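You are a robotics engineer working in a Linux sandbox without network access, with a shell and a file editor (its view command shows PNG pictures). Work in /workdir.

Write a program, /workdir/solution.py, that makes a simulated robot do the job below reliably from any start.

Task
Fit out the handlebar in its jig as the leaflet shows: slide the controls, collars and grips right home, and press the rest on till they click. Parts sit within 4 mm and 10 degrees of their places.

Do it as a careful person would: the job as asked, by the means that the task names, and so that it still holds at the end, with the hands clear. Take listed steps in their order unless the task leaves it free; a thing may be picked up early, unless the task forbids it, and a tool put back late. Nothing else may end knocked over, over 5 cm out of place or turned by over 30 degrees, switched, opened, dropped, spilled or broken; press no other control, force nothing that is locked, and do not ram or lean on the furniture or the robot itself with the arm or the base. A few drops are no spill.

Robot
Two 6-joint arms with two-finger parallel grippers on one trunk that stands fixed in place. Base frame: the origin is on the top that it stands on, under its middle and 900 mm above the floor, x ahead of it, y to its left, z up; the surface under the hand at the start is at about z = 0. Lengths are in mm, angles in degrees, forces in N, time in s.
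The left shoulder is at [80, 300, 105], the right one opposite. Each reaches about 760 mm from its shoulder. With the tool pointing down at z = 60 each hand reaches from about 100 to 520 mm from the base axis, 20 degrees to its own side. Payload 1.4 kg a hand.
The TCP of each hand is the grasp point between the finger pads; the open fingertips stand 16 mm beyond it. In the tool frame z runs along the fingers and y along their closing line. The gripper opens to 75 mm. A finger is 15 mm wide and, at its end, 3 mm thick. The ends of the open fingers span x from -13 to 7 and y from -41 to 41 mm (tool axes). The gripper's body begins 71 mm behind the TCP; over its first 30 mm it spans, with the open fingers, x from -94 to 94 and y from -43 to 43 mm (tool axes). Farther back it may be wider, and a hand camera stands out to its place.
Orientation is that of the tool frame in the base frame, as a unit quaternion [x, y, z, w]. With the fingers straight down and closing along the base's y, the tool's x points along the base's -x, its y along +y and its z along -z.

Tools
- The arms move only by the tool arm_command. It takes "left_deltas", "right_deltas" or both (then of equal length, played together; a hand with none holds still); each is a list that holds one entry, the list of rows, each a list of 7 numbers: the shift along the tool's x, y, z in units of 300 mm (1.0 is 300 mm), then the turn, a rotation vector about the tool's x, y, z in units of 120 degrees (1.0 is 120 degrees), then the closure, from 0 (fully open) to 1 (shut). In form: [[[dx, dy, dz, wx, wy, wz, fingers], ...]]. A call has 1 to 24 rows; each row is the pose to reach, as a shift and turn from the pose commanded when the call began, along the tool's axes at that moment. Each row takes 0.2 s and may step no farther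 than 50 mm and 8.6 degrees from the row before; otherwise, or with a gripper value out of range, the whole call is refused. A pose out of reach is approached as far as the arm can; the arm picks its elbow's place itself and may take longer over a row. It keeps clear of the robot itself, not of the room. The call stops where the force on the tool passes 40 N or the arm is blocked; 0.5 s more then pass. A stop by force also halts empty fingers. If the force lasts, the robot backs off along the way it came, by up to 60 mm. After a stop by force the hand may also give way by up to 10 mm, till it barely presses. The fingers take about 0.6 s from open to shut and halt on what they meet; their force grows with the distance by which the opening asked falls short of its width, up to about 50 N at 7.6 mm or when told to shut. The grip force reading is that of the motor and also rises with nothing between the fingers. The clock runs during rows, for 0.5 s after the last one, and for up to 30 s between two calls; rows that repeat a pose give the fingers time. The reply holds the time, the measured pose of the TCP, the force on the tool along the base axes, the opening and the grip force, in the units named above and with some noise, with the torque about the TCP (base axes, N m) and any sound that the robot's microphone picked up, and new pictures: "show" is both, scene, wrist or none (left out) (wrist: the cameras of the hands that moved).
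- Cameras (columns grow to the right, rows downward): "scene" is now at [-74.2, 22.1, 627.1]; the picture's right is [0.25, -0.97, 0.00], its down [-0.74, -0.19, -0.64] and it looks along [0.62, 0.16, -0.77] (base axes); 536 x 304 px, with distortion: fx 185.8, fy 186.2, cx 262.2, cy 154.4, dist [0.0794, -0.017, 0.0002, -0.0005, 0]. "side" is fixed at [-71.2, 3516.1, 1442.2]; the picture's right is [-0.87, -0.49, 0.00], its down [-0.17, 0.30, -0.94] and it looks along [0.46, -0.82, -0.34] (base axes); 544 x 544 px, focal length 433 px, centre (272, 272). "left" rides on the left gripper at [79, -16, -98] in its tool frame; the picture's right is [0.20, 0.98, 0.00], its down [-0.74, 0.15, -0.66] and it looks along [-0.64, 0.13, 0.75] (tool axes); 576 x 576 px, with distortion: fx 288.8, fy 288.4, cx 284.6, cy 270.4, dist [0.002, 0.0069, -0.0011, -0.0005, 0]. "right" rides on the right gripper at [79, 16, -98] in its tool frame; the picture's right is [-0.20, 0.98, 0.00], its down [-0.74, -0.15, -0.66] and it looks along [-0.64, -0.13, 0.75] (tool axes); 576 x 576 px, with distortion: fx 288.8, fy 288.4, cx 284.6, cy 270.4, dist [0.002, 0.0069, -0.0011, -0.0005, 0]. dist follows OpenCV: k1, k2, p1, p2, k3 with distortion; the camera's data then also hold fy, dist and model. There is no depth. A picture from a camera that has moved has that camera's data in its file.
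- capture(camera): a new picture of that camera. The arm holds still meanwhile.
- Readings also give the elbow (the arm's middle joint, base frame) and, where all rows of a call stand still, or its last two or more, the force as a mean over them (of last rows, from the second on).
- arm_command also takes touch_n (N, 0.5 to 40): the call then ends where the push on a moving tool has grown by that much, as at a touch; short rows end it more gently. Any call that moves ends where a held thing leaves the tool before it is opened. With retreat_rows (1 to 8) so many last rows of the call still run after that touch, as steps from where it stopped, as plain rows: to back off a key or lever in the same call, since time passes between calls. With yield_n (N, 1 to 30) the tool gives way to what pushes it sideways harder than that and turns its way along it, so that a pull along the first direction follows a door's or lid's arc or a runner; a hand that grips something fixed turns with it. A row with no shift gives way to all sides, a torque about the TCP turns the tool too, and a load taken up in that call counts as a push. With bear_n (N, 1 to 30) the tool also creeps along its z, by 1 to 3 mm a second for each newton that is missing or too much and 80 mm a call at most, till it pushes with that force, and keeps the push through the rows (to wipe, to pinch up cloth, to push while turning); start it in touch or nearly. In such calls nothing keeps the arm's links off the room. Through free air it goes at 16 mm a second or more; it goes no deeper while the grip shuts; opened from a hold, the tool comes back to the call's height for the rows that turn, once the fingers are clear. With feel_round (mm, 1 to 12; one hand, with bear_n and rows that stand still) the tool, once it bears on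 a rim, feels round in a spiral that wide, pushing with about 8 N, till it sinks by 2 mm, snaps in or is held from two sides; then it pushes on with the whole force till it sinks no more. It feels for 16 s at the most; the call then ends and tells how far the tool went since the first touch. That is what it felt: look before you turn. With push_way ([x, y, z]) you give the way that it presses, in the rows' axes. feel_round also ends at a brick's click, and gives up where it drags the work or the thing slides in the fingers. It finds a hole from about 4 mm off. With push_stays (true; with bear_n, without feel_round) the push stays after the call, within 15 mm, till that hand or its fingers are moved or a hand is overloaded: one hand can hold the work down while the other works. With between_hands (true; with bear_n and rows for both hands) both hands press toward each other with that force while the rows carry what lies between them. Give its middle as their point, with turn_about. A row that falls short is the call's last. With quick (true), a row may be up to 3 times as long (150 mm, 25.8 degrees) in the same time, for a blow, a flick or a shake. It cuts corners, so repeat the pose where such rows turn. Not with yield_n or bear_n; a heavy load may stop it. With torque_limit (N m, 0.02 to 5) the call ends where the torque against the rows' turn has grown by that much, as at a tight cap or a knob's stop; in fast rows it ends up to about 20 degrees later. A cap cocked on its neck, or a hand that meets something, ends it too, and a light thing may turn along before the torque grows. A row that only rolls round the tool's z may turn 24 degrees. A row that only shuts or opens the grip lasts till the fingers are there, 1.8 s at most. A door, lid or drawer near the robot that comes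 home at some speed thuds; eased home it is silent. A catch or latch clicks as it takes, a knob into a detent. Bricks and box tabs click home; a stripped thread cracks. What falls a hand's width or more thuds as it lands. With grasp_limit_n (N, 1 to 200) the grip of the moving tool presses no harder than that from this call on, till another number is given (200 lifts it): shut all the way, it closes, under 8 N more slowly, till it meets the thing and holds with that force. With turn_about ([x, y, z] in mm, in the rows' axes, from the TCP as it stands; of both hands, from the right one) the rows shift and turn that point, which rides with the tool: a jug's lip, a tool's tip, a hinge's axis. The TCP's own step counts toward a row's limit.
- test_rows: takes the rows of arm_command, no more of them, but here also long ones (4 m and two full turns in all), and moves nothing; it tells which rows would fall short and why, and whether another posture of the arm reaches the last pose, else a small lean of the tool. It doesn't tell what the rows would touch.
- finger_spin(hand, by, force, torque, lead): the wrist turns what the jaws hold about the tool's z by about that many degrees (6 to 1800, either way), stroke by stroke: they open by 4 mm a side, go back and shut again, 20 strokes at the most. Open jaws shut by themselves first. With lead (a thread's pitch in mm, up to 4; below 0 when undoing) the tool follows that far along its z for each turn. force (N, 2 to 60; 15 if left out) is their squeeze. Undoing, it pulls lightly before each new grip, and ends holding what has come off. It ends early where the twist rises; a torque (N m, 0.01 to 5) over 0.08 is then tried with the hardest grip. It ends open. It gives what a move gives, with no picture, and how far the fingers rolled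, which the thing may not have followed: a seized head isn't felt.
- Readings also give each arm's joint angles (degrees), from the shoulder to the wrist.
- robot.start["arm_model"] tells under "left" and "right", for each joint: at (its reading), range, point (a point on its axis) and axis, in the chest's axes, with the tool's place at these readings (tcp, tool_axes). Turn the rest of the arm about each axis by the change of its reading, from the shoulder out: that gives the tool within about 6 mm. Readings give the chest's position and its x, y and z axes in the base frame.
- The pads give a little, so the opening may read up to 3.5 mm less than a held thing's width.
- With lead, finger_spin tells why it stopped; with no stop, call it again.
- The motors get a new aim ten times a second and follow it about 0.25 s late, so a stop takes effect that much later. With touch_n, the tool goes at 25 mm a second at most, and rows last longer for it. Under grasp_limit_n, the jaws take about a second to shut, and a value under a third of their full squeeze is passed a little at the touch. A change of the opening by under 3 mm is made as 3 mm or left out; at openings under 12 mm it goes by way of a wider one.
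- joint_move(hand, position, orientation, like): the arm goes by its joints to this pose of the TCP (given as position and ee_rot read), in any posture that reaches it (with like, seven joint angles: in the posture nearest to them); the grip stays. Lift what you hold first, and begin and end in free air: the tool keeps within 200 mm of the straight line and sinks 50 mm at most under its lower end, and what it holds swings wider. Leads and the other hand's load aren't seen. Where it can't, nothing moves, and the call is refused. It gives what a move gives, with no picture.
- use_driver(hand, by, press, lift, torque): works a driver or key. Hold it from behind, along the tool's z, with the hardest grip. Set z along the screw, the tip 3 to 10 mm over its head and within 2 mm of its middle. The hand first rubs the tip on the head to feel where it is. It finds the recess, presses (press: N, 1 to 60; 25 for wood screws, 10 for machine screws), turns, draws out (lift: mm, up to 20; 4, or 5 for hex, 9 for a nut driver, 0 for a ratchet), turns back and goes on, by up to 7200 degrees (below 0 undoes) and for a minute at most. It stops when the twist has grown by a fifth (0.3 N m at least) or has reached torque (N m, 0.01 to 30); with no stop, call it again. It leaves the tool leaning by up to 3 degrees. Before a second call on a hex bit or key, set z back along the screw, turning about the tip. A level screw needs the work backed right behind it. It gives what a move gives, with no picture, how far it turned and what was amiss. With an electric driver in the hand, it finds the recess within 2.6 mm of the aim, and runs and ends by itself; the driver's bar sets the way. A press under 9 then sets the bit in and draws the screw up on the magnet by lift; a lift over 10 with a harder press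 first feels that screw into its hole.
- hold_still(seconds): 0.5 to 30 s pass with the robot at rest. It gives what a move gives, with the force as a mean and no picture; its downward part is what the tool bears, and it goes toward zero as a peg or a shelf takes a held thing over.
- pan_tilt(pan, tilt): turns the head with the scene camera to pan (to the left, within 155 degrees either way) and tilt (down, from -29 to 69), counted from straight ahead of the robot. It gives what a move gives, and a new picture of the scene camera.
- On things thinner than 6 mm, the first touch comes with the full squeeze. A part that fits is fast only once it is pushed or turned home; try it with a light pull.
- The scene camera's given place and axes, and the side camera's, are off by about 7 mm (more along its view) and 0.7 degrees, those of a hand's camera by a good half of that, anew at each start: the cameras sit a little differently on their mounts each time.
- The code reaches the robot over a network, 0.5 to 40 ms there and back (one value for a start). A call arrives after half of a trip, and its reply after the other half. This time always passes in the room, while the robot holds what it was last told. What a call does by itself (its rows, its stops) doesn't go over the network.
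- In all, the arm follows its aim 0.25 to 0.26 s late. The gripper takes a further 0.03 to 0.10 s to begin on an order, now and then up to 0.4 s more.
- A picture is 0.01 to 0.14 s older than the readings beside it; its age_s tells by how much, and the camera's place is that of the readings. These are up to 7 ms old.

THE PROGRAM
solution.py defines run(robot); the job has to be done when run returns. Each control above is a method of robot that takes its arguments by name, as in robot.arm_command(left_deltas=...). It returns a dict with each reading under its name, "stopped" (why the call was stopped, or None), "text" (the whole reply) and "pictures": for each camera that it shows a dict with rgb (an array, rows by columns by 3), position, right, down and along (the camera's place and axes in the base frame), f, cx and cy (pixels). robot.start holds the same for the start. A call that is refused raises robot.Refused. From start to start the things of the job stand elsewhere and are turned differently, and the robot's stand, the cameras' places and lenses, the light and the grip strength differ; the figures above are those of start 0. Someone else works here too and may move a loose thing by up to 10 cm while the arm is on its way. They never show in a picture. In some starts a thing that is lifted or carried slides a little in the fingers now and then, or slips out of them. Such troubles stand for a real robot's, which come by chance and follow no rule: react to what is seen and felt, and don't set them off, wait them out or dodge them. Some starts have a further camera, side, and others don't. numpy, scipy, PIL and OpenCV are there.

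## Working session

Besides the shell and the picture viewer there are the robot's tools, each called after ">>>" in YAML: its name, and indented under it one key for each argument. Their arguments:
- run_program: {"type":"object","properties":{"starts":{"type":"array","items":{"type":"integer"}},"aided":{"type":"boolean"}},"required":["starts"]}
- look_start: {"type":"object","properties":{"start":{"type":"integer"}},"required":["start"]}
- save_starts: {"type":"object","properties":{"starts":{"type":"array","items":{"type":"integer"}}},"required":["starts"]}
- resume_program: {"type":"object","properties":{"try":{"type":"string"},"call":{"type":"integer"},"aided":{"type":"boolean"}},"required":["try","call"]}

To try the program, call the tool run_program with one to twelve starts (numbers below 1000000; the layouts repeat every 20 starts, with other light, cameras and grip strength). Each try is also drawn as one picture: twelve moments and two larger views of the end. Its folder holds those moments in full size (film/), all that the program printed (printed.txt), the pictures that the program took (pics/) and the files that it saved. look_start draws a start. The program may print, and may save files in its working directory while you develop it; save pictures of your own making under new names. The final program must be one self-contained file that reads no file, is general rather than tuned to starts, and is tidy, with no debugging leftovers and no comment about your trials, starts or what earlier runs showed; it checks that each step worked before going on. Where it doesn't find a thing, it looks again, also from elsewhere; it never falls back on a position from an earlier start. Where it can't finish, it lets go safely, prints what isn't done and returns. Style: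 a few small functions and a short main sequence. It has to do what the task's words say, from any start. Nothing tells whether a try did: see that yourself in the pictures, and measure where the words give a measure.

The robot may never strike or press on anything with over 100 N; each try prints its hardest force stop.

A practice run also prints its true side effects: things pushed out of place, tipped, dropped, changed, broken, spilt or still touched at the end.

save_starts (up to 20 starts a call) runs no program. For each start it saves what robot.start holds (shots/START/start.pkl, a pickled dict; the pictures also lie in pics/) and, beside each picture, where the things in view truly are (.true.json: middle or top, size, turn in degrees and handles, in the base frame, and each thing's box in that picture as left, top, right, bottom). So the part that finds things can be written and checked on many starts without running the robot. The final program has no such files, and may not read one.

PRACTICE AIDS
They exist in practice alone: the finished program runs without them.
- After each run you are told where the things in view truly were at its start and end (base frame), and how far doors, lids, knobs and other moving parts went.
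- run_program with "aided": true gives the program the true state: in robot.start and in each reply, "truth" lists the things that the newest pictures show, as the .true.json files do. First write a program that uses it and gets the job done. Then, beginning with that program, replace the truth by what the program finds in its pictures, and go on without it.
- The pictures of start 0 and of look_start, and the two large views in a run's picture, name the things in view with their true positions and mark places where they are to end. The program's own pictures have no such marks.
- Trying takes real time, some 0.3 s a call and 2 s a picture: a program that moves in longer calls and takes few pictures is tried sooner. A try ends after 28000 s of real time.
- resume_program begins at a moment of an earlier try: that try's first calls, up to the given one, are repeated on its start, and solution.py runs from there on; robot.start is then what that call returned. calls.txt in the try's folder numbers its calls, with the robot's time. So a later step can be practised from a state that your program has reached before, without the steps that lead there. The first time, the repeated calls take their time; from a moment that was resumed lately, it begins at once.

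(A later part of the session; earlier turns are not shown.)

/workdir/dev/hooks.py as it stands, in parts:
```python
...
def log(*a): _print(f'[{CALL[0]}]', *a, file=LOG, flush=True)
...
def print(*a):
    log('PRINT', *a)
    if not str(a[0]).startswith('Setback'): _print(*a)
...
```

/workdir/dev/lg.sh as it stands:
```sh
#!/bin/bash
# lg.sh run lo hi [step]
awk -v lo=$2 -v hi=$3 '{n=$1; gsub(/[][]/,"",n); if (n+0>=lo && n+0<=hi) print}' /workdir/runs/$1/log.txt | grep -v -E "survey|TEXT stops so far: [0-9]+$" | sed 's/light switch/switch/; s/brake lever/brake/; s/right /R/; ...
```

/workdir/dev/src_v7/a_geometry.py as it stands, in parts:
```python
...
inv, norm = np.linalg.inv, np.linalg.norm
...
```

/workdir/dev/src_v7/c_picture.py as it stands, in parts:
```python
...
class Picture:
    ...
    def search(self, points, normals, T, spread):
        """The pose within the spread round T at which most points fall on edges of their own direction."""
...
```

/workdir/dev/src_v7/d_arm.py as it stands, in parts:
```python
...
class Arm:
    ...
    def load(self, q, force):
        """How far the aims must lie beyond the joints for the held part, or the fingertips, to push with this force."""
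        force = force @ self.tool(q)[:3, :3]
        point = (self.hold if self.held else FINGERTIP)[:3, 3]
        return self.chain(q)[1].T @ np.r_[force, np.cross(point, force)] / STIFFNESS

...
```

View /tmp/a.png

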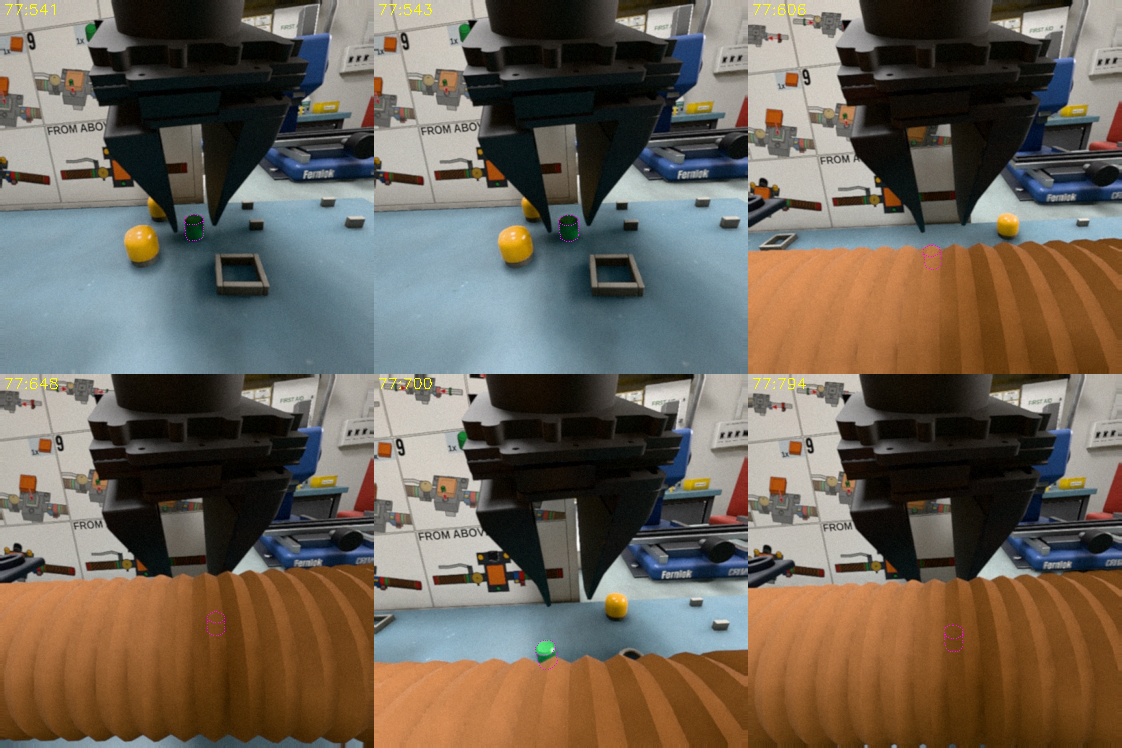

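```bash
cd /workdir && export OMP_NUM_THREADS=1 OPENBLAS_NUM_THREADS=1; grep -H "slipped out" runs/0*/log.txt | cut -c1-110; python - <<'EOF'
import pickle,glob,numpy as np
for d in sorted(glob.glob('/workdir/runs/0[12][0-9]_start*')):
    try: rec=pickle.load(open(d+'/rec.pkl','rb'))['rec']
    except Exception: continue
    for i,(n,k,r) in enumerate(rec):
        if 'left the tool' in r['text'] and 'grasp_limit_n' not in k:
            side='left' if '(left hand)' in r['text'] else 'right'
            print(d[-11:],i+1,side,r['stopped'][:18],'op before',rec[i-1][2][side+'_opening'],rec[i-1][2][side+'_gripper_force'],'after',r[side+'_opening'],r[side+'_gripper_force'],'t',r['time'],r.get('heard'), 'z',rec[i-1][2][side+'_position'][2],r[side+'_position'][2], len(k[side+'_deltas'][0]))
EOF
cat dev/t67.py | head -30; python dev/t67.py 017 020 022 2>&1 | tail -20
```

```text
runs/017_start47/log.txt:[130] SETBACK in see_held the brake lever slipped out of the fingers
runs/019_start59/log.txt:[173] SETBACK in see_held the key slipped out of the fingers
runs/022_start74/log.txt:[148] SETBACK in see_held the brake lever slipped out of the fingers
017_start32 223 right stopped in row 2 ( op before 48.5 0.0 after 29.8 4.3 t 466.3 None z 34.4 34.7 3
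017_start32 266 left stopped in row 2 ( op before 48.5 0.1 after 29.6 4.5 t 547.9 None z 32.9 33.5 3
017_start34 213 right stopped in row 1 ( op before 48.4 0.0 after 29.7 5.8 t 441.2 None z 35.6 35.8 3
017_start34 256 left stopped in row 2 ( op before 48.4 0.1 after 29.9 5.2 t 522.2 None z 35.4 35.7 3
017_start39 211 right stopped in row 3 ( op before 48.6 0.1 after 30.4 3.6 t 435.2 None z 36.1 35.8 3
# jumps of the part in the hand between successive looks, in free air
import re,sys,glob,numpy as np
for run in sys.argv[1:]:
  for f in sorted(glob.glob(f'/workdir/runs/{run}_*/log.txt')):
    prev=None; touched=False
    for l in open(f):
        if re.search(r'>> (press|slide|let_go|recover)|TRY',l): prev=None
        if 'PLAN' in l: prev=None; n=0
        m=re.match(r'\[(\d+)\] (held|seen) (.*) q (.*) rel \[(.*?)\] tcp \[(.*?)\].* op (\S+)(?: true-est \[(.*)\] yaw (\S+) tilt (\S+))?',l)
        if not m: continue
        t=np.array(m[6].split(),float); d=np.array((m[8] or '0 0 0').split(),float); n+=m[2]=='held'
        if prev and m[2]=='held' and n<4 and m[3]==prev[0] and (np.linalg.norm(t-prev[1])>4.5 or np.linalg.norm(d-prev[2])>5.5):
            print(f.split('/')[3],m[1],m[3],'look',n,'q',m[4],'tcp',prev[1],'->',t,'d',prev[2],'->',d,'op',m[7],'tilt',m[10])
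        prev=(m[3],t,d)
017_start51 94 throttle look 1 q 66 63 tcp [ -9.3 -10.    0. ] -> [-9.8 -7.9  7.4] d [ 1.6 -0.3  0.9] -> [1.5 1.9 0.8] op 50.8 tilt 2
017_start51 449 key look 1 q j61 17 36 tcp [-2.5 -1.4 34. ] -> [-2.5  0.3 34. ] d [-0.2 -1.6 -2.3] -> [ -0.    0.5 -35.5] op 0.0 tilt 0
017_start51 451 key look 2 q j58 22 70 tcp [-2.5  0.3 34. ] -> [ 8.5  1.5 44.2] d [ -0.    0.5 -35.5] -> [  8.4  -5.3 -14.9] op 0.0 tilt 0
017_start51 453 key look 3 q j53 62 70 tcp [ 8.5  1.5 44.2] -> [13.1  0.4 47.2] d [  8.4  -5.3 -14.9] -> [  4.2  -3.1 -10.6] op 0.0 tilt 0
017_start51 488 key look 1 q j62 11 57 tcp [-3.2 -1.6 34. ] -> [13.   1.5 46.6] d [-0.5 -1.6 -1.7] -> [ 14.5  -6.8 -21.6] op 0.0 tilt 0
017_start51 490 key look 2 q j58 32 63 tcp [13.   1.5 46.6] -> [20.8  1.2 52.9] d [ 14.5  -6.8 -21.6] -> [  7.3  -3.7 -17.5] op 0.0 tilt 0
017_start51 492 key look 3 q j64 57 65 tcp [20.8  1.2 52.9] -> [25.4  0.4 55.2] d [  7.3  -3.7 -17.5] -> [  2.7  -2.  -10.8] op 0.0 tilt 0
017_start51 542 key look 1 q j58 16 59 tcp [-2.3 -0.6 34.2] -> [13.8  3.  46.8] d [-0.9 -0.3 -1.9] -> [ 13.6  -6.4 -21.2] op 0.0 tilt 0
017_start51 544 key look 2 q j61 18 67 tcp [13.8  3.  46.8] -> [22.8  4.9 53.7] d [ 13.6  -6.4 -21.2] -> [  6.5  -3.6 -17.2] op 0.0 tilt 0
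017_start51 546 key look 3 q j66 72 68 tcp [22.8  4.9 53.7] -> [27.6  5.1 56.1] d [  6.5  -3.6 -17.2] -> [ 1.8 -1.7 -8.9] op 0.0 tilt 0
017_start51 629 key look 1 q j56 10 56 tcp [-2.2 -0.2 34.2] -> [ -6.2 -12.   29. ] d [ 0.3 -1.  -1.6] -> [ -8.9  -9.1 -39.8] op 0.0 tilt 0
017_start51 631 key look 2 q j58 11 70 tcp [ -6.2 -12.   29. ] -> [ 3.5 -9.  39.5] d [ -8.9  -9.1 -39.8] -> [  9.5  -3.2 -12.4] op 0.0 tilt 0
017_start51 633 key look 3 q j62 72 88 tcp [ 3.5 -9.  39.5] -> [ 8.  -8.  43.1] d [  9.5  -3.2 -12.4] -> [  6.3  -3.1 -11.5] op 0.0 tilt 0
020_start64 446 lamp look 2 q j73 92 90 tcp [0.5 5.  9.7] -> [0.5 5.1 9.5] d [ 3.5 -4.1 -0.9] -> [0.4 0.4 0.2] op 32.2 tilt 0
020_start64 478 right signal look 2 q j70 60 89 tcp [-0.5 -1.7 27.2] -> [ 0.4  2.  23. ] d [-1.1 -0.8  0.2] -> [ 0.4  1.5 -1.9] op 19.1 tilt 0
020_start67 632 right signal look 2 q j68 58 89 tcp [-0.7 -2.6 24.1] -> [ 0.4  1.9 19.1] d [-1.3 -1.8 -1.8] -> [ 0.4  2.5 -2.6] op 18.3 tilt 1
022_start72 38 light switch look 1 q j52 j62 65 66 tcp [-3.3 -6.   7.2] -> [-4.6 -6.3  6.8] d [-2.2  5.  -0.4] -> [-0.4 -0.6  0.7] op 40.2 tilt 2
022_start72 331 display look 2 q j66 72 72 tcp [ 0.1  6.1 26.2] -> [ 0.1  5.9 26. ] d [1.1 8.  3. ] -> [-0.3  1.   0.1] op 48.6 tilt 1
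022_start75 161 right collar look 1 q j57 j65 73 77 tcp [ 1.   5.6 12.8] -> [-0.1  5.5 13.1] d [-0.9  2.6  0.5] -> [-0.5 -3.4  0.5] op 30.4 tilt 90
022_start80 171 right collar look 1 q j57 j64 75 77 tcp [ 0.9  5.9 12.2] -> [-0.1  6.3 12.7] d [-0.4  3.   1.5] -> [-1.3 -3.4  0.9] op 30.4 tilt 90Traceback (most recent call last):
  File "<stdin>", line 8, in <module>
KeyError: 'right_deltas'
```

```bash
cd /workdir && export OMP_NUM_THREADS=1 OPENBLAS_NUM_THREADS=1; python dev/rp.py /tmp/a.png 1 2 022_start74:143 :148 :165 :167 2>&1 | tail -3
```

```text
    side=side or s.side[call]; return dict(s.rec[call-1][2]['pictures'][side],rgb=cv2.imread(s.files[call,side])[...,::-1].copy())
                 ~~~~~~^^^^^^
KeyError: 165
```

View /tmp/a.png

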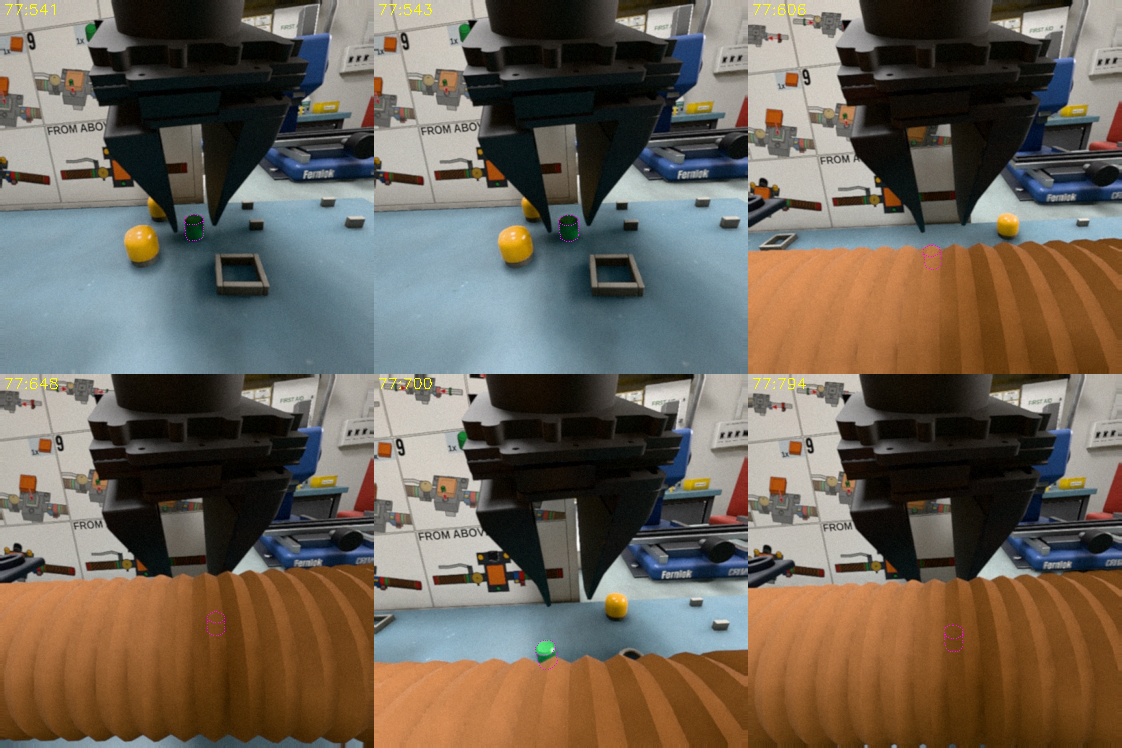

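```bash
cd /workdir && export OMP_NUM_THREADS=1 OPENBLAS_NUM_THREADS=1; python - <<'EOF'
import pickle,numpy as np
for run,lo,hi in (('022_start74',142,168),('017_start47',126,131)):
  rec=pickle.load(open(f'/workdir/runs/{run}/rec.pkl','rb'))['rec']
  for i in range(lo,hi):
    n,k,r=rec[i]
    if i<lo+7 or r.get('pictures'): print(i+1,n[:5],list(r.get('pictures') or []),r['left_opening'],r['left_gripper_force'],r['left_position'],r['left_force'],r.get('heard'),(r['stopped'] or '')[:30],[ (t['centre'],t['yaw'],t['tilt']) for t in r.get('truth') or [] if 'brake' in t['name']][:1])
EOF
python dev/rp.py /tmp/b.png 1 2 022_start74:143 :148 017_start47:130 2>&1 | tail -1;  python dev/rp.py /tmp/b.png 1 2 022_start74:143 :148 2>&1 | tail -1
```

```text
143 arm_c ['left'] 73.9 0.2 [307.2, 294.5, 46.2] [1.2, -0.3, -0.1] None  [([309.0, 339.0, 35.0], -89.0, 6)]
144 arm_c [] 59.0 59.7 [307.7, 294.3, 46.3] [-1.5, -1.3, 0.2] None  [([309.0, 339.0, 35.0], -88.0, 6)]
145 arm_c [] 0.0 41.7 [309.7, 294.4, 77.8] [-0.8, -0.5, -1.7] None stopped in row 7 (left hand):  [([317.0, 335.0, 40.0], -92.0, 35)]
146 joint [] 0.0 42.8 [309.4, 294.6, 77.6] [0.4, -0.2, -0.2] None  [([317.0, 335.0, 40.0], -92.0, 35)]
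147 joint [] 0.0 42.1 [309.4, 294.8, 77.6] [-0.4, 0.4, 0.4] None  [([317.0, 335.0, 40.0], -92.0, 35)]
148 arm_c ['left'] 0.0 42.2 [309.4, 294.8, 77.6] [0.2, -0.7, -0.1] None  [([317.0, 335.0, 40.0], -92.0, 35)]
149 arm_c [] 68.0 0.0 [309.4, 294.9, 77.6] [0.0, 0.9, 0.1] None  [([317.0, 335.0, 40.0], -92.0, 35)]
153 arm_c ['right'] 68.0 0.0 [223.1, 335.7, 180.0] [0.7, -0.7, 2.1] None  [([317.0, 335.0, 40.0], -92.0, 35)]
155 arm_c ['right'] 68.0 0.1 [222.9, 335.9, 179.6] [0.0, -1.0, 1.1] None  [([317.0, 335.0, 40.0], -92.0, 35)]
157 arm_c ['right'] 68.0 0.1 [222.8, 335.9, 179.4] [0.2, 0.4, 1.4] None  [([317.0, 335.0, 40.0], -92.0, 35)]
159 arm_c ['right'] 68.0 0.1 [222.7, 335.9, 179.2] [0.6, -0.8, 0.6] None  [([317.0, 335.0, 40.0], -92.0, 35)]
162 arm_c ['left'] 68.0 0.1 [228.3, 238.9, 173.6] [0.2, 0.5, 1.5] None  [([317.0, 335.0, 40.0], -92.0, 35)]
164 arm_c ['left'] 68.0 0.0 [220.6, 170.2, 202.2] [0.5, -0.1, -1.8] None  [([317.0, 335.0, 40.0], -92.0, 35)]
166 arm_c ['left'] 68.0 0.0 [230.9, 300.1, 187.6] [-0.3, -0.9, 1.6] None  [([317.0, 335.0, 40.0], -92.0, 35)]
168 arm_c ['left'] 68.0 0.0 [237.2, 366.5, 146.6] [0.3, -1.7, 1.3] None  [([317.0, 335.0, 40.0], -92.0, 35)]
127 arm_c [] 0.0 42.2 [268.9, 313.3, 138.9] [2.1, -0.4, 0.9] None stopped in row 5 (left hand):  [([320.0, 334.0, 42.0], -74.0, 35)]
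128 joint [] 0.0 42.3 [269.5, 312.7, 138.9] [0.1, -1.4, -0.9] None  [([320.0, 334.0, 42.0], -74.0, 35)]
129 joint [] 0.0 42.1 [269.6, 312.6, 138.9] [0.0, 0.6, -0.1] None  [([320.0, 334.0, 42.0], -74.0, 35)]
130 arm_c ['left'] 0.0 43.2 [269.6, 312.6, 138.9] [-0.3, 0.0, 0.5] None  [([320.0, 334.0, 42.0], -74.0, 35)]
131 arm_c [] 67.7 0.0 [269.6, 312.5, 138.9] [-0.5, 0.2, -0.5] None  [([320.0, 334.0, 42.0], -74.0, 35)]
```

View /tmp/b.png

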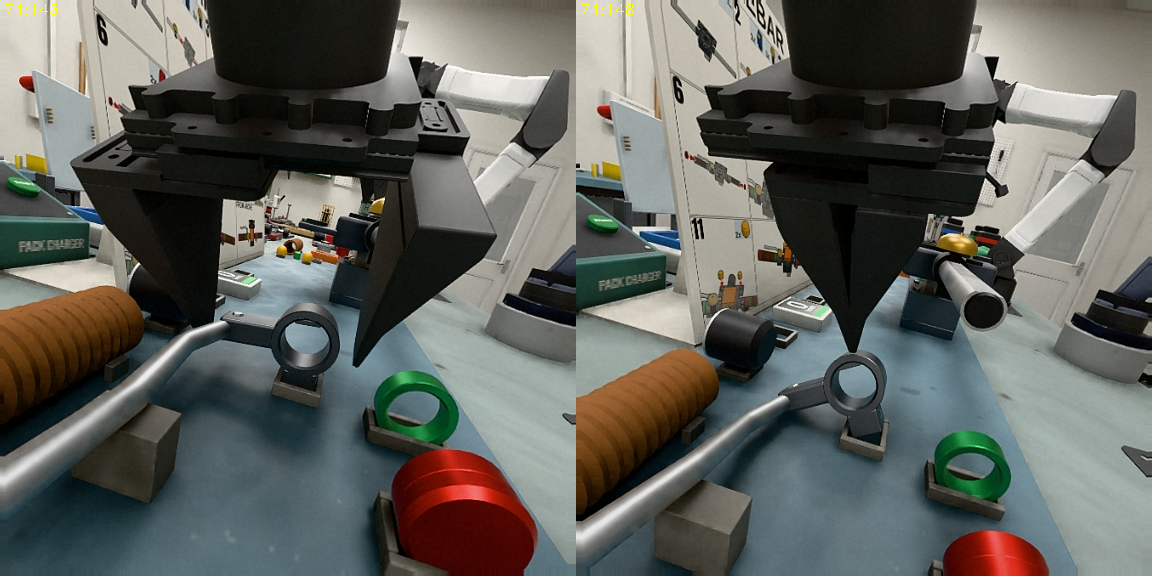

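```bash
cd /workdir && export OMP_NUM_THREADS=1 OPENBLAS_NUM_THREADS=1; cat > dev/t79.py <<'EOF'
# brake pick: hold before, opening, hold after lift and after carry
import pickle,sys,glob,re,numpy as np
for run in sys.argv[1:]:
  for d in sorted(glob.glob(f'/workdir/runs/{run}_start*')):
    try: rec=pickle.load(open(d+'/rec.pkl','rb'))['rec']
    except Exception: continue
    on=False; last=None; held=[]
    for l in open(d+'/log.txt'):
        if 'PLAN' in l:
            if on: break
            on='brake' in l
        m=re.match(r'\[(\d+)\] (held|seen) brake.* rel \[(.*?)\] tcp \[(.*?)\].* op (\S+)(?: true-est \[(.*)\] yaw (\S+) tilt (\S+))?',l)
        if on and m:
            if m[2]=='seen' and not held: last=m
            elif len(held)<2: held.append(m)
    if last:
        r=rec[int(last[1])][2]; f=lambda s:' '.join(s.split())
        print(d[-11:-8],d[-2:],'tcp',f(last[4]),'d',f(last[6] or ''),'t',last[8],'| op',r['left_opening'],r['left_gripper_force'],*[f'| {f(m[4])} op {m[5]} t{m[8]}' for m in held])
EOF
python dev/t79.py 014 017 020 022
```

```text
014 32 tcp 13.4 10.6 9.2 d 1.1 0.2 -0.1 t 2 | op 59.2 58.1 | 13.8 9.1 9.5 op 59.0 t3 | 13.5 9.2 9.8 op 58.8 t2
014 33 tcp 13.4 8.8 9.5 d 0.4 0.5 -0.3 t 5 | op 59.4 55.7 | 13.2 6.9 9.9 op 58.8 t6 | 13.2 6.7 9.9 op 58.8 t2
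014 34 tcp 13.2 7.3 9.6 d 0.3 1. -0.4 t 5 | op 58.7 59.7 | 13.2 6.3 10.2 op 58.3 t5 | 13.2 6.2 10.3 op 58.3 t2
014 35 tcp 14. 9.1 9.9 d 0.4 -0.9 0.4 t 5 | op 59.2 50.8 | 13.3 7.8 9.9 op 58.8 t6 | 13.3 7.6 10.2 op 58.8 t2
014 37 tcp 14.3 7.5 9.7 d 2.6 0.1 -0.3 t 6 | op 59.0 54.2 | 13.2 6.6 9.6 op 58.7 t7 | 13.2 6.3 9.7 op 58.7 t2
014 38 tcp 15.6 11. 9.6 d 2.2 1.2 -0.8 t 1 | op 59.1 50.2 | 12.7 9.5 10.6 op 58.4 t5 | 12.6 9.5 10.8 op 58.4 t3
014 39 tcp 13.9 8.3 8.6 d 0.4 1.4 -0.2 t 5 | op 58.9 60.2 | 13.4 6.9 8.8 op 58.9 t6 | 13.4 6.3 8.8 op 58.9 t1
014 40 tcp 14.3 7.2 9. d 2.2 1.9 -0.2 t 5 | op 58.9 49.4 | 13.7 5.9 9.1 op 58.9 t6 | 13.7 5.3 9.1 op 58.7 t2
014 41 tcp 14. 6.5 10.4 d 0.4 0.9 0.3 t 6 | op 58.8 52.8 | 13.4 6.2 10.1 op 58.8 t7 | 13.5 5.9 10.2 op 58.8 t2
014 42 tcp 14. 8.6 9. d 1.1 2.1 0. t 5 | op 58.7 53.5 | 13.1 7.2 9.6 op 58.3 t6 | 12.9 7.3 9.8 op 58.3 t3
014 43 tcp 12.6 9.2 8.9 d 1.7 1.3 -0.1 t 5 | op 58.9 54.7 | 12.8 6.6 9.6 op 58.1 t6 | 12.9 5.9 9.5 op 58.1 t2
017 32 tcp 13. 8.2 9.3 d 0.8 0.4 -0.5 t 1 | op 59.0 58.0 | 13.4 7.1 9.7 op 58.8 t1 | 13.6 7.3 9.6 op 58.8 t4
017 34 tcp 13.8 8.8 9.3 d 0.4 0.6 -0.4 t 5 | op 59.2 60.1 | 12.9 7. 10.1 op 58.3 t6 | 13. 6.8 10.1 op 58.3 t1
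017 39 tcp 14.4 8.7 9.3 d 1. -1. -0.4 t 6 | op 59.3 60.6 | 13.3 8.1 9.7 op 58.9 t7 | 13.2 7.8 9.7 op 58.9 t2
017 40 tcp 14.5 8.2 9.1 d 1. 1.2 -0.4 t 5 | op 59.4 50.2 | 13.6 7.6 9.2 op 59.0 t6 | 13.6 7.5 9.4 op 59.0 t2
017 44 tcp 14.2 8.3 10.3 d 0.5 0.6 -0.3 t 5 | op 59.0 59.5 | 13.2 7.4 10.6 op 58.6 t7 | 13.2 7.2 10.6 op 58.6 t1
017 45 tcp 11.8 7.3 9.7 d 2.3 -0. -0.8 t 1 | op 58.5 58.9 | 13.5 6.4 9.7 op 58.5 t0 | 13.6 6.2 9.8 op 58.5 t1
017 46 tcp 13.6 8.1 8.8 d 0.8 1.6 -0.2 t 5 | op 59.1 49.8 | 13.4 6.8 9.5 op 58.8 t6 | 13.4 6.6 9.5 op 58.8 t3
017 47 tcp 12.8 9.4 9.3 d 0.3 1.8 0.7 t 6 | op 59.2 58.1 | 13.2 8.5 9.7 op 58.8 t6
017 48 tcp 13.8 7.4 9.8 d 0.3 0.6 0.1 t 5 | op 58.9 53.5 | 13.5 7. 9.8 op 58.9 t5 | 13.5 6.9 10. op 58.9 t2
017 51 tcp 14.3 9.3 9. d 0.2 1.6 0.2 t 6 | op 59.2 51.4 | 13.1 8.2 9.7 op 58.6 t7 | 13.1 7.9 9.8 op 58.6 t2
020 39 tcp 13.7 5.7 9. d -2. -0.1 0.7 t 6 | op 58.5 60.2 | 13.4 5.3 9. op 58.5 t7 | 13.4 4.9 9.1 op 58.5 t1
020 46 tcp 14.1 11.1 9.1 d 1.4 0.6 -1.7 t 1 | op 59.3 49.4 | 13.5 8.5 9.9 op 58.6 t3 | 13.4 8.4 10. op 58.6 t2
020 47 tcp 13. 8.2 8.2 d -1.4 1.9 0.2 t 5 | op 58.8 58.1 | 13.4 6.8 8.8 op 58.8 t5 | 13.4 6.5 8.9 op 58.8 t1
020 50 tcp 13.7 7.1 7.9 d -1.3 0.6 0.9 t 5 | op 59.1 55.6 | 13.2 5.8 8.4 op 58.5 t7 | 13.4 5.4 8.5 op 58.5 t3
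020 64 tcp 12.8 9.2 9.3 d -2.4 0.4 -0.3 t 5 | op 59.3 58.3 | 13.6 8.4 9.5 op 59.1 t5 | 13.6 8. 9.6 op 59.1 t2
020 65 tcp 14.1 8.9 9.3 d 1.2 1.1 0.2 t 1 | op 59.0 58.6 | 13.7 8. 9.4 op 59.0 t1 | 13.7 7.8 9.5 op 59.0 t2
020 66 tcp 14.6 8.2 10.3 d -0.7 0.2 0.2 t 5 | op 59.2 50.3 | 13.4 7.6 10.4 op 58.9 t6 | 13.5 7.3 10.4 op 58.9 t2
020 67 tcp 13.8 8.5 9.1 d -1.4 1.4 -0. t 5 | op 59.1 57.5 | 13.3 7.2 9.4 op 58.8 t7 | 13.3 7.1 9.6 op 58.8 t2
020 68 tcp 14.4 7.8 10.2 d -2.1 1.2 0.9 t 6 | op 59.0 53.0 | 13.3 7.3 10.4 op 58.8 t7 | 13.3 7.1 10.5 op 58.8 t2
020 69 tcp 14.3 9.3 9.9 d -0.5 -1.8 0.3 t 5 | op 59.1 52.1 | 13.3 8.2 10.4 op 58.8 t7 | 13.3 7.8 10.4 op 58.8 t2
020 70 tcp 14.7 8.2 10.3 d -1.4 0.9 -0.6 t 5 | op 58.9 55.8 | 12.8 6.6 10.4 op 58.2 t7 | 12.8 5.9 10.4 op 58.2 t3
020 71 tcp 13.7 7.8 9.6 d -1.2 0.3 -0.6 t 5 | op 59.1 52.0 | 13. 6.4 10. op 58.5 t6 | 13.1 6.3 10.1 op 58.5 t1
022 72 tcp 13.6 8.3 9.5 d -1.6 1.4 0.2 t 5 | op 59.1 57.8 | 13.2 6.7 10. op 58.5 t6 | 13.2 6.5 9.9 op 58.5 t2
022 73 tcp 13.7 7. 10.4 d -0.9 -0.4 0. t 5 | op 58.9 56.0 | 13.5 6.9 10.4 op 58.9 t6 | 13.5 6.6 10.4 op 58.9 t1
022 74 tcp 13. 6.7 8.3 d -0.3 0.8 1. t 6 | op 59.0 59.7
022 75 tcp 13.9 8.9 9.2 d -2. 1. 0.8 t 6 | op 59.2 51.0 | 13.4 8.3 9.3 op 59.0 t6 | 13.5 8.3 9.4 op 59.0 t2
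022 76 tcp 14.7 8.4 9.1 d -2.3 4. -0.1 t 5 | op 59.3 49.5 | 13.4 7.4 9.4 op 58.9 t6 | 13.4 7.1 9.5 op 58.9 t2
022 77 tcp 14.3 8.1 9.8 d -0.9 -0.8 -0.2 t 5 | op 58.9 54.2 | 13.5 7.5 10.1 op 58.9 t6 | 13.6 7. 10.1 op 58.8 t2
022 78 tcp 13.2 8. 9.7 d -0.6 -0.2 -0.4 t 5 | op 59.1 50.7 | 13.5 6.5 9.7 op 58.9 t4 | 13.6 6.3 9.8 op 58.9 t2
022 79 tcp 14.1 7.7 9.4 d -0.7 2. 0.5 t 5 | op 59.2 59.8 | 13.7 6.9 9.5 op 58.8 t6 | 13.8 6.7 9.6 op 58.8 t2
022 80 tcp 12.5 8.6 10. d -1.5 5.5 0.9 t 5 | op 59.2 49.8 | 13.9 7.5 10.4 op 59.2 t3 | 13.4 4.5 10.7 op 58.4 t2
022 81 tcp 13.5 7.6 9.9 d -2.1 1. -0.6 t 6 | op 58.9 52.8 | 13.5 6.7 9.9 op 58.9 t6 | 13.6 6.2 10.1 op 58.9 t2
022 82 tcp 13.6 7.2 9.3 d -1.1 1.8 0.4 t 6 | op 58.7 53.8 | 13.4 6.7 9.3 op 58.7 t6 | 13.4 6.6 9.4 op 58.7 t2
022 83 tcp 13.5 9. 8.9 d -2.4 4.1 -0.6 t 5 | op 59.2 54.7 | 13.7 7.6 9.2 op 58.9 t5 | 13.7 7.5 9.3 op 58.9 t2
```

```bash
cd /workdir && export OMP_NUM_THREADS=1 OPENBLAS_NUM_THREADS=1; cat > dev/t80.py <<'EOF'
# in-hand slides: seen (open fingers, shifted by truth) -> look 1 -> look 2
import re,sys,glob,numpy as np
np.set_printoptions(precision=1,suppress=True)
for run in sys.argv[1:]:
  for f in sorted(glob.glob(f'/workdir/runs/{run}_*/log.txt')):
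    prev=None; o=[]
    for l in open(f):
        if re.search(r'>> (press|slide|let_go|recover|thread|insert)|TRY|PLAN',l): prev=None; n=0 if 'PLAN' in l else 9
        m=re.match(r'\[(\d+)\] (held|seen) (.*) q (.*) rel \[(.*?)\] tcp \[(.*?)\].* op (\S+)(?: true-est \[(.*)\] yaw (\S+) tilt (\S+))?',l)
        if not m: continue
        t=np.array(m[6].split(),float); n+=m[2]=='held'
        if prev and m[2]=='held' and n<3 and m[3]==prev[0] and (abs(t-prev[1])[2]>2.2 or n==2 and np.linalg.norm(t-prev[1])>1.8):
            o.append(f"{m[1]}:{m[3]}#{n}{t-prev[1]}")
        prev=(m[3],t)
    if o: print(f.split('/')[3][:3],f.split('/')[3][-2:],*o[:6])
EOF
python dev/t80.py 017 019 020 022; W=170 dev/lg.sh 019_start59 155 175 | grep -v "TEXT joint F"
```

```text
017 34 298:right end cap#1[-0.6 -1.4  2.3] 494:lamp#2[ 0.2 -2.3  6.7] 638:brake lever#1[ 11.   -3.1 -32.2]
017 39 540:lamp#1[ 0.1 -3.   8. ] 731:brake lever#1[  6.6   4.7 -33.4] 787:brake lever#1[ 1.4  2.3 -3.3] 804:brake lever#1[  4.3   1.3 -35.8]
017 40 598:brake lever#1[  5.8   4.9 -32.9]
017 44 545:left signal#2[-1.3  2.5 -2.4]
017 49 653:brake lever#1[  1.8   2.6 -31.5]
017 51 94:throttle#1[-0.5  2.1  7.4] 451:key#2[11.   1.2 10.2] 488:key#1[16.2  3.1 12.6] 490:key#2[ 7.8 -0.3  6.3] 542:key#1[16.1  3.6 12.6] 544:key#2[9.  1.9 6.9]
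019 52 372:left signal#1[  0.6  -1.2 -30.3]
019 53 237:lamp#1[ 0.5 -6.7 10.2] 395:left signal#1[ -0.1   0.3 -28.2]
019 54 31:display#1[ -1.4  -1.9 -30.7]
019 55 134:cover#2[ 1.3 -0.1  2.2]
019 56 36:display#1[  1.9  -3.5 -31.6]
019 57 661:left signal#1[  1.1  -1.4 -31.9]
019 62 61:display#1[  8.4  -0.5 -28. ] 388:left signal#1[-2.2 -0.3 -3.9]
020 50 609:right signal#2[ 0.6  1.7 -2.1]
020 64 478:right signal#2[ 0.9  3.7 -4.2]
020 67 632:right signal#2[ 1.1  4.5 -5. ]
020 68 482:right signal#2[ 0.8  2.5 -3. ]
020 69 503:left signal#2[ 1.7 -2.7 -1.6]
020 71 567:left signal#2[ 0.6 -3.1 -2.2]
022 77 473:display#2[ 1.9 -0.4  0.1]
022 80 146:brake lever#2[-0.5 -3.   0.3]
[157] seen cover q j83 91 rel [0.1 -0.1 0.5 -0.2 -0.1 -0.2] tcp [-10.7 -1.3 64.7] f [-1. -5.7 -3.8] op 64.3 d [-0.1 0. 0.3] -90 t 0
[157] >> pick
[157] PLAN key Rt 400.2 lean 15 [60, 0] 13.6
[159] seen key q 88 rel [147.8 -245.7 -94.1 0.1 -0.1 59.9] tcp [2.3 -1.3 60.1] f [-2.9 -0.5 -1.2] op 29.2 d [2.3 1.7 0.8] -90 t 0
[162] seen key q 94 rel [147.1 -245.4 -93.8 0. -0.1 60. ] tcp [1.5 -2.6 27.4] f [-0.9 -0.7 -0.5] op 29.2 d [2.9 1.4 0.5] -90 t 0
[164] seen key q 85 rel [147.2 -245.5 -93.9 -0. -0.1 59.9] tcp [-0.2 -3.5 25.8] f [0.4 0.9 -0.5] op 29.2 d [2.8 1.5 0.6] -90 t 0
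[166] seen key q 89 rel [147.8 -245.2 -93.7 0. -0.1 60.2] tcp [-1.6 -3.8 26. ] f [0.6 0.8 -0.6] op 29.2 d [2.2 1.2 0.4] -90 t 0
[169] held key q 71 71 rel [148.9 -246.2 -63.3 0. 0.2 60.1] tcp [-2. -3.6 26. ] f [-0.6 -0.2 -1.3] op 13.0 d [2.1 2.2 -0. ] -90 t 0
[170] TEXT arm_c stopped in row 5 (Rhand): the held thing Lthe tool; the commanded pose is now the measured one F [0.3, -0.8, -0.2] [-0.3, -0.1, 0.4]
[171] SETBACK trial the hand was stopped
[171] >> recover
[173] SETBACK in see_held the key slipped out of the fingers
```

```bash
cd /workdir && for a in "76 488 512" "79 521 540" "80 516 552" "79 243 260" "74 24 43"; do set -- $a; echo "== $1"; W=165 dev/lg.sh 022_start$1 $2 $3 | grep -v "TEXT joint F\|>> recover\|SETBACK\|>> pick"; done
```

```text
== 76
[488] >> let_go
[493] seen Rsignal q j70 94 rel [0.2 -0.1 0.8 0.2 -0.1 -0. ] tcp [-1.8 -9.8 62.2] f [-3.3 -3.4 -2.4] op 29.3 d [0. 0.1 0.1] -90 t 0
[494] PLAN Lsignal left t 1046.6 lean 25 [-30, -75] 19.2 merit 1.17 
[496] PRINT Setback: the hand met something on its way.
[499] PLAN Lsignal left t 1059.1 lean 25 [-75, -75] 19.2 merit 1.17 
[501] seen Lsignal q 70 rel [69.5 -256.7 -76.6 -0. -0. -0. ] tcp [-2.4 5.6 66.9] f [-0.2 -0.3 0.7] op 31.2 d [1.7 2.7 -0.5] -90 t 0
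[503] PRINT Setback: the hand met something on its way.
[506] PLAN Lsignal left t 1071.3 lean 30 [-75, -75] 19.2 merit 0.96 
[508] seen Lsignal q 79 rel [73.1 -257. -76.3 -0. -0. 0. ] tcp [-10.9 16. 42.7] f [-0.3 -0.6 -1.8] op 31.2 d [-1.9 3. -0.8] -90 t 0
[510] seen Lsignal q 64 rel [72. -255.3 -76.7 -0.1 -0. -0. ] tcp [0.3 7.2 61.7] f [-4.4 3.7 -0.9] op 31.2 d [-0.7 1.3 -0.4] -90 t 0
== 79
[522] seen Lsignal q 77 rel [19.7 -256.9 -76.5 -0. -0. -0. ] tcp [-1.8 5.5 20. ] f [-1.7 3.3 -2.4] op 31.1 d [-0.5 2.9 -0.6] -90 t 0
[524] seen Lsignal q 81 rel [20.5 -256.8 -76.3 -0.1 -0. -0. ] tcp [-1.2 4.6 23. ] f [0. 0.8 -0.9] op 31.1 d [-1.3 2.7 -0.8] -90 t 0
[526] seen Lsignal q 81 rel [20.3 -256.3 -76.6 -0.1 -0. -0. ] tcp [-0.9 4.1 25.1] f [3.4 -4.8 1.4] op 31.1 d [-1.1 2.3 -0.5] -90 t 0
[529] PRINT Setback: the hand met something on its way.
[531] held Lsignal q 86 84 rel [20.4 -256.6 -38.3 -0.8 -0.5 0.1] tcp [0. 4.2 24.6] f [-0.7 1.4 -0.1] op 19.2 d [-1.1 3.4 -1.8] -90 t 2
[534] held Lsignal q j70 84 84 rel [1. -1.2 28.5 -0. -0.3 0.4] tcp [0.2 4.2 24.5] f [3.5 -2.1 1. ] op 18.9 d [0.2 1.2 0.4] -89 t 0
[534] >> insert
[536] held Lsignal q j70 71 71 rel [1.1 6.1 17.5 9.1 -0.3 -0. ] tcp [0.2 4.3 24.4] f [-3.3 2.5 -2. ] op 18.9 d [-0.8 0.7 0.9] -89 t 9
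[538] held Lsignal q j70 82 82 rel [-0.5 5.8 14.8 9.5 -0. -0.1] tcp [0.3 4.3 24.4] f [0.1 0.8 -0.1] op 18.9 d [-0.3 1.1 0.6] -89 t 10
== 80
[517] seen Lsignal q 92 rel [15.4 -261.2 -76.3 -0. 0. -0. ] tcp [1.2 10.5 57.2] f [-3.5 5.4 -1.4] op 31.2 d [3.8 7.1 -0.8] -90 t 0
[521] seen Lsignal q 76 rel [16.5 -260.8 -76. -0. 0. 0. ] tcp [-0.6 5.9 21. ] f [-1.6 1.7 -2. ] op 31.2 d [2.7 6.8 -1.1] -90 t 0
[523] seen Lsignal q 75 rel [16.3 -260.7 -76. -0.1 0. 0. ] tcp [0.9 3.6 28. ] f [-1.3 2.7 -1.9] op 31.2 d [2.9 6.7 -1.1] -90 t 0
[525] seen Lsignal q 75 rel [17.8 -259.9 -76.2 -0.1 0. 0. ] tcp [1.4 2.4 30.6] f [0.6 -0.7 0.7] op 31.2 d [1.4 5.9 -0.9] -90 t 0
[525] PRINT Setback: the hand does not get to the Lsignal.
[529] PRINT Setback: the hand met something on its way.
[532] PLAN Lsignal left t 1127.7 lean 20 [-90, -90] 19.2 merit 1.30 
[534] seen Lsignal q 85 rel [16. -260.7 -76.5 -0.1 -0. -0. ] tcp [-0.2 11. 50.1] f [-1.9 3.4 -1.1] op 31.2 d [3.2 6.7 -0.6] -90 t 0
[537] seen Lsignal q 74 rel [16.6 -261.2 -75.5 -0. 0. -0. ] tcp [-1.6 7.5 20.5] f [1.1 -2.9 1.1] op 31.2 d [2.6 7.1 -1.6] -90 t 0
[539] seen Lsignal q 70 rel [17.3 -260.9 -75.8 -0.1 0. 0. ] tcp [-2. 7.3 21. ] f [-0.6 1.8 -2.3] op 31.2 d [1.9 6.9 -1.3] -90 t 0
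[541] seen Lsignal q 75 rel [17.1 -260.7 -76.1 -0.1 -0. 0. ] tcp [0.4 3.1 31.3] f [0.7 -1.2 0.6] op 31.2 d [2.1 6.7 -1. ] -90 t 0
[541] PRINT Setback: the hand does not get to the Lsignal.
[544] PLAN Lsignal left t 1157.0 lean 25 [-105, -105] 19.2 merit 1.13 
[546] seen Lsignal q 81 rel [18.1 -260.7 -76.3 -0.1 0. -0. ] tcp [-0.6 7.7 47.7] f [3. -5.8 0.6] op 31.2 d [1.1 6.7 -0.8] -90 t 0
[549] seen Lsignal q 76 rel [17.4 -259.8 -75.8 -0. -0. 0. ] tcp [1.5 4. 20.7] f [0.7 -1.3 0.1] op 31.2 d [1.8 5.8 -1.3] -90 t 0
[551] seen Lsignal q 74 rel [18.1 -260. -75.7 -0. -0. -0. ] tcp [-0. 6.5 20.5] f [3.6 -4.3 1.3] op 31.2 d [1.1 6. -1.4] -90 t 0
== 79
[244] seen Lgrip q 94 rel [132.3 135.9 -65. 0. 0. -0. ] tcp [-3.2 -3.4 34.1] f [-2.6 -1.8 -0.7] op 48.5 d [-0.3 0.1 0. ] 180 t 90
[246] seen Lgrip q 92 rel [132. 136.4 -65.1 0.1 -0. 0. ] tcp [0.4 -0.1 38.7] f [-1.4 -0.8 -0.7] op 48.5 d [-0. -0.4 0.1] 180 t 90
[249] seen Lgrip q 82 rel [132.2 136.4 -65.4 0.1 -0. -0. ] tcp [0.3 2.6 2. ] f [-0.2 -1. 1. ] op 48.5 d [-0.2 -0.4 0.4] 180 t 90
[251] seen Lgrip q 79 rel [132.4 136.4 -64.7 -0. -0. -0.1] tcp [-0. 3.7 2.3] f [-0.8 -0.5 -0.4] op 48.5 d [-0.4 -0.4 -0.3] 180 t 90
[253] seen Lgrip q 78 rel [132.7 135.6 -64.8 -0.1 -0. -0.2] tcp [-0.4 3.2 3.4] f [-0.3 -0.9 -0.8] op 48.5 d [-0.7 0.4 -0.2] 180 t 90
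[253] PRINT Setback: the hand does not get to the Lgrip.
[256] PLAN Lgrip left t 535.0 lean 20 [-90, -90] 32.6 merit 0.07 
[258] seen Lgrip q 94 rel [133.7 134.2 -64.7 0.1 0. -0.3] tcp [-2. 11.2 43.1] f [3.6 1.7 -0.3] op 48.5 d [-1.7 1.8 -0.3] 180 t 90
== 74
[24] found switch [-0.5 -0.1] 0
[24] found bell [0.8 1. ] 2
[24] found throttle [-1.3 0.2] 0
[24] found Rcollar [-1.4 -0.3] 1
[24] found Lcollar [-0.5 -0.2] -2
[24] found Rgrip [-1.7 2.1] 2
[24] found Lgrip [0.6 -0.2] 0
[24] found Rend cap [-1.5 0.6] -3
[24] found Lend cap [-1. 0.] 0
[24] found display [-1.6 0.2] 0
[24] found cover [-0.8 0.9] 0
[24] found key [-2.4 0.5] 45
[24] found Rsignal [-0.4 0.8] -60
[24] found Lsignal [-1.9 0.2] -15
[24] found brake [-0.3 -0.8] 0
[24] found lamp [-1.8 0.4] 0
[24] PLAN switch Rt 47.2 lean 20 [90, 90] 39.8 merit 0.06 
[28] seen switch q j64 j66 71 rel [135.1 96.2 -55.9 0.3 -0.1 0.3] tcp [2. -6.5 37. ] f [-0.4 0.1 1.2] op 56.1 d [0.1 0.8 0.5] -90 t 0
[31] seen switch q 61 rel [137. 96.3 -53.8 0.6 -0.4 0.2] tcp [-3.2 -7.8 4. ] f [4.8 6.2 1.1] op 56.1 d [-1.8 0.7 -1.6] -90 t 0
[33] seen switch q j65 61 rel [135.2 96.7 -55.8 0.5 -0. 0.6] tcp [-0.9 -4.6 10.2] f [-0.2 -1.7 -2.4] op 56.1 d [0.1 0.3 0.4] -90 t 0
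[35] seen switch q 64 rel [135.6 95.7 -56.3 0.4 -0. 0.1] tcp [-3. -5.6 3.5] f [-2.2 -2.2 -0.7] op 56.1 d [-0.4 1.3 0.8] -90 t 0
[35] PRINT Setback: the hand does not get to the switch.
[38] PLAN switch Rt 102.6 lean 25 [90, 90] 39.8 merit 0.02 
[40] seen switch q j61 j61 73 rel [135.3 95.7 -55.7 0.4 -0. 0.4] tcp [-4.7 -5.1 39.5] f [3.9 4.1 0.9] op 56.1 d [-0.1 1.3 0.2] -90 t 0
[42] seen switch q 64 rel [136.1 97. -54.6 0.3 -0.1 0.5] tcp [-3. -7.6 7.3] f [4.3 4.8 0.8] op 56.1 d [-0.8 -0. -0.8] -90 t 0
```

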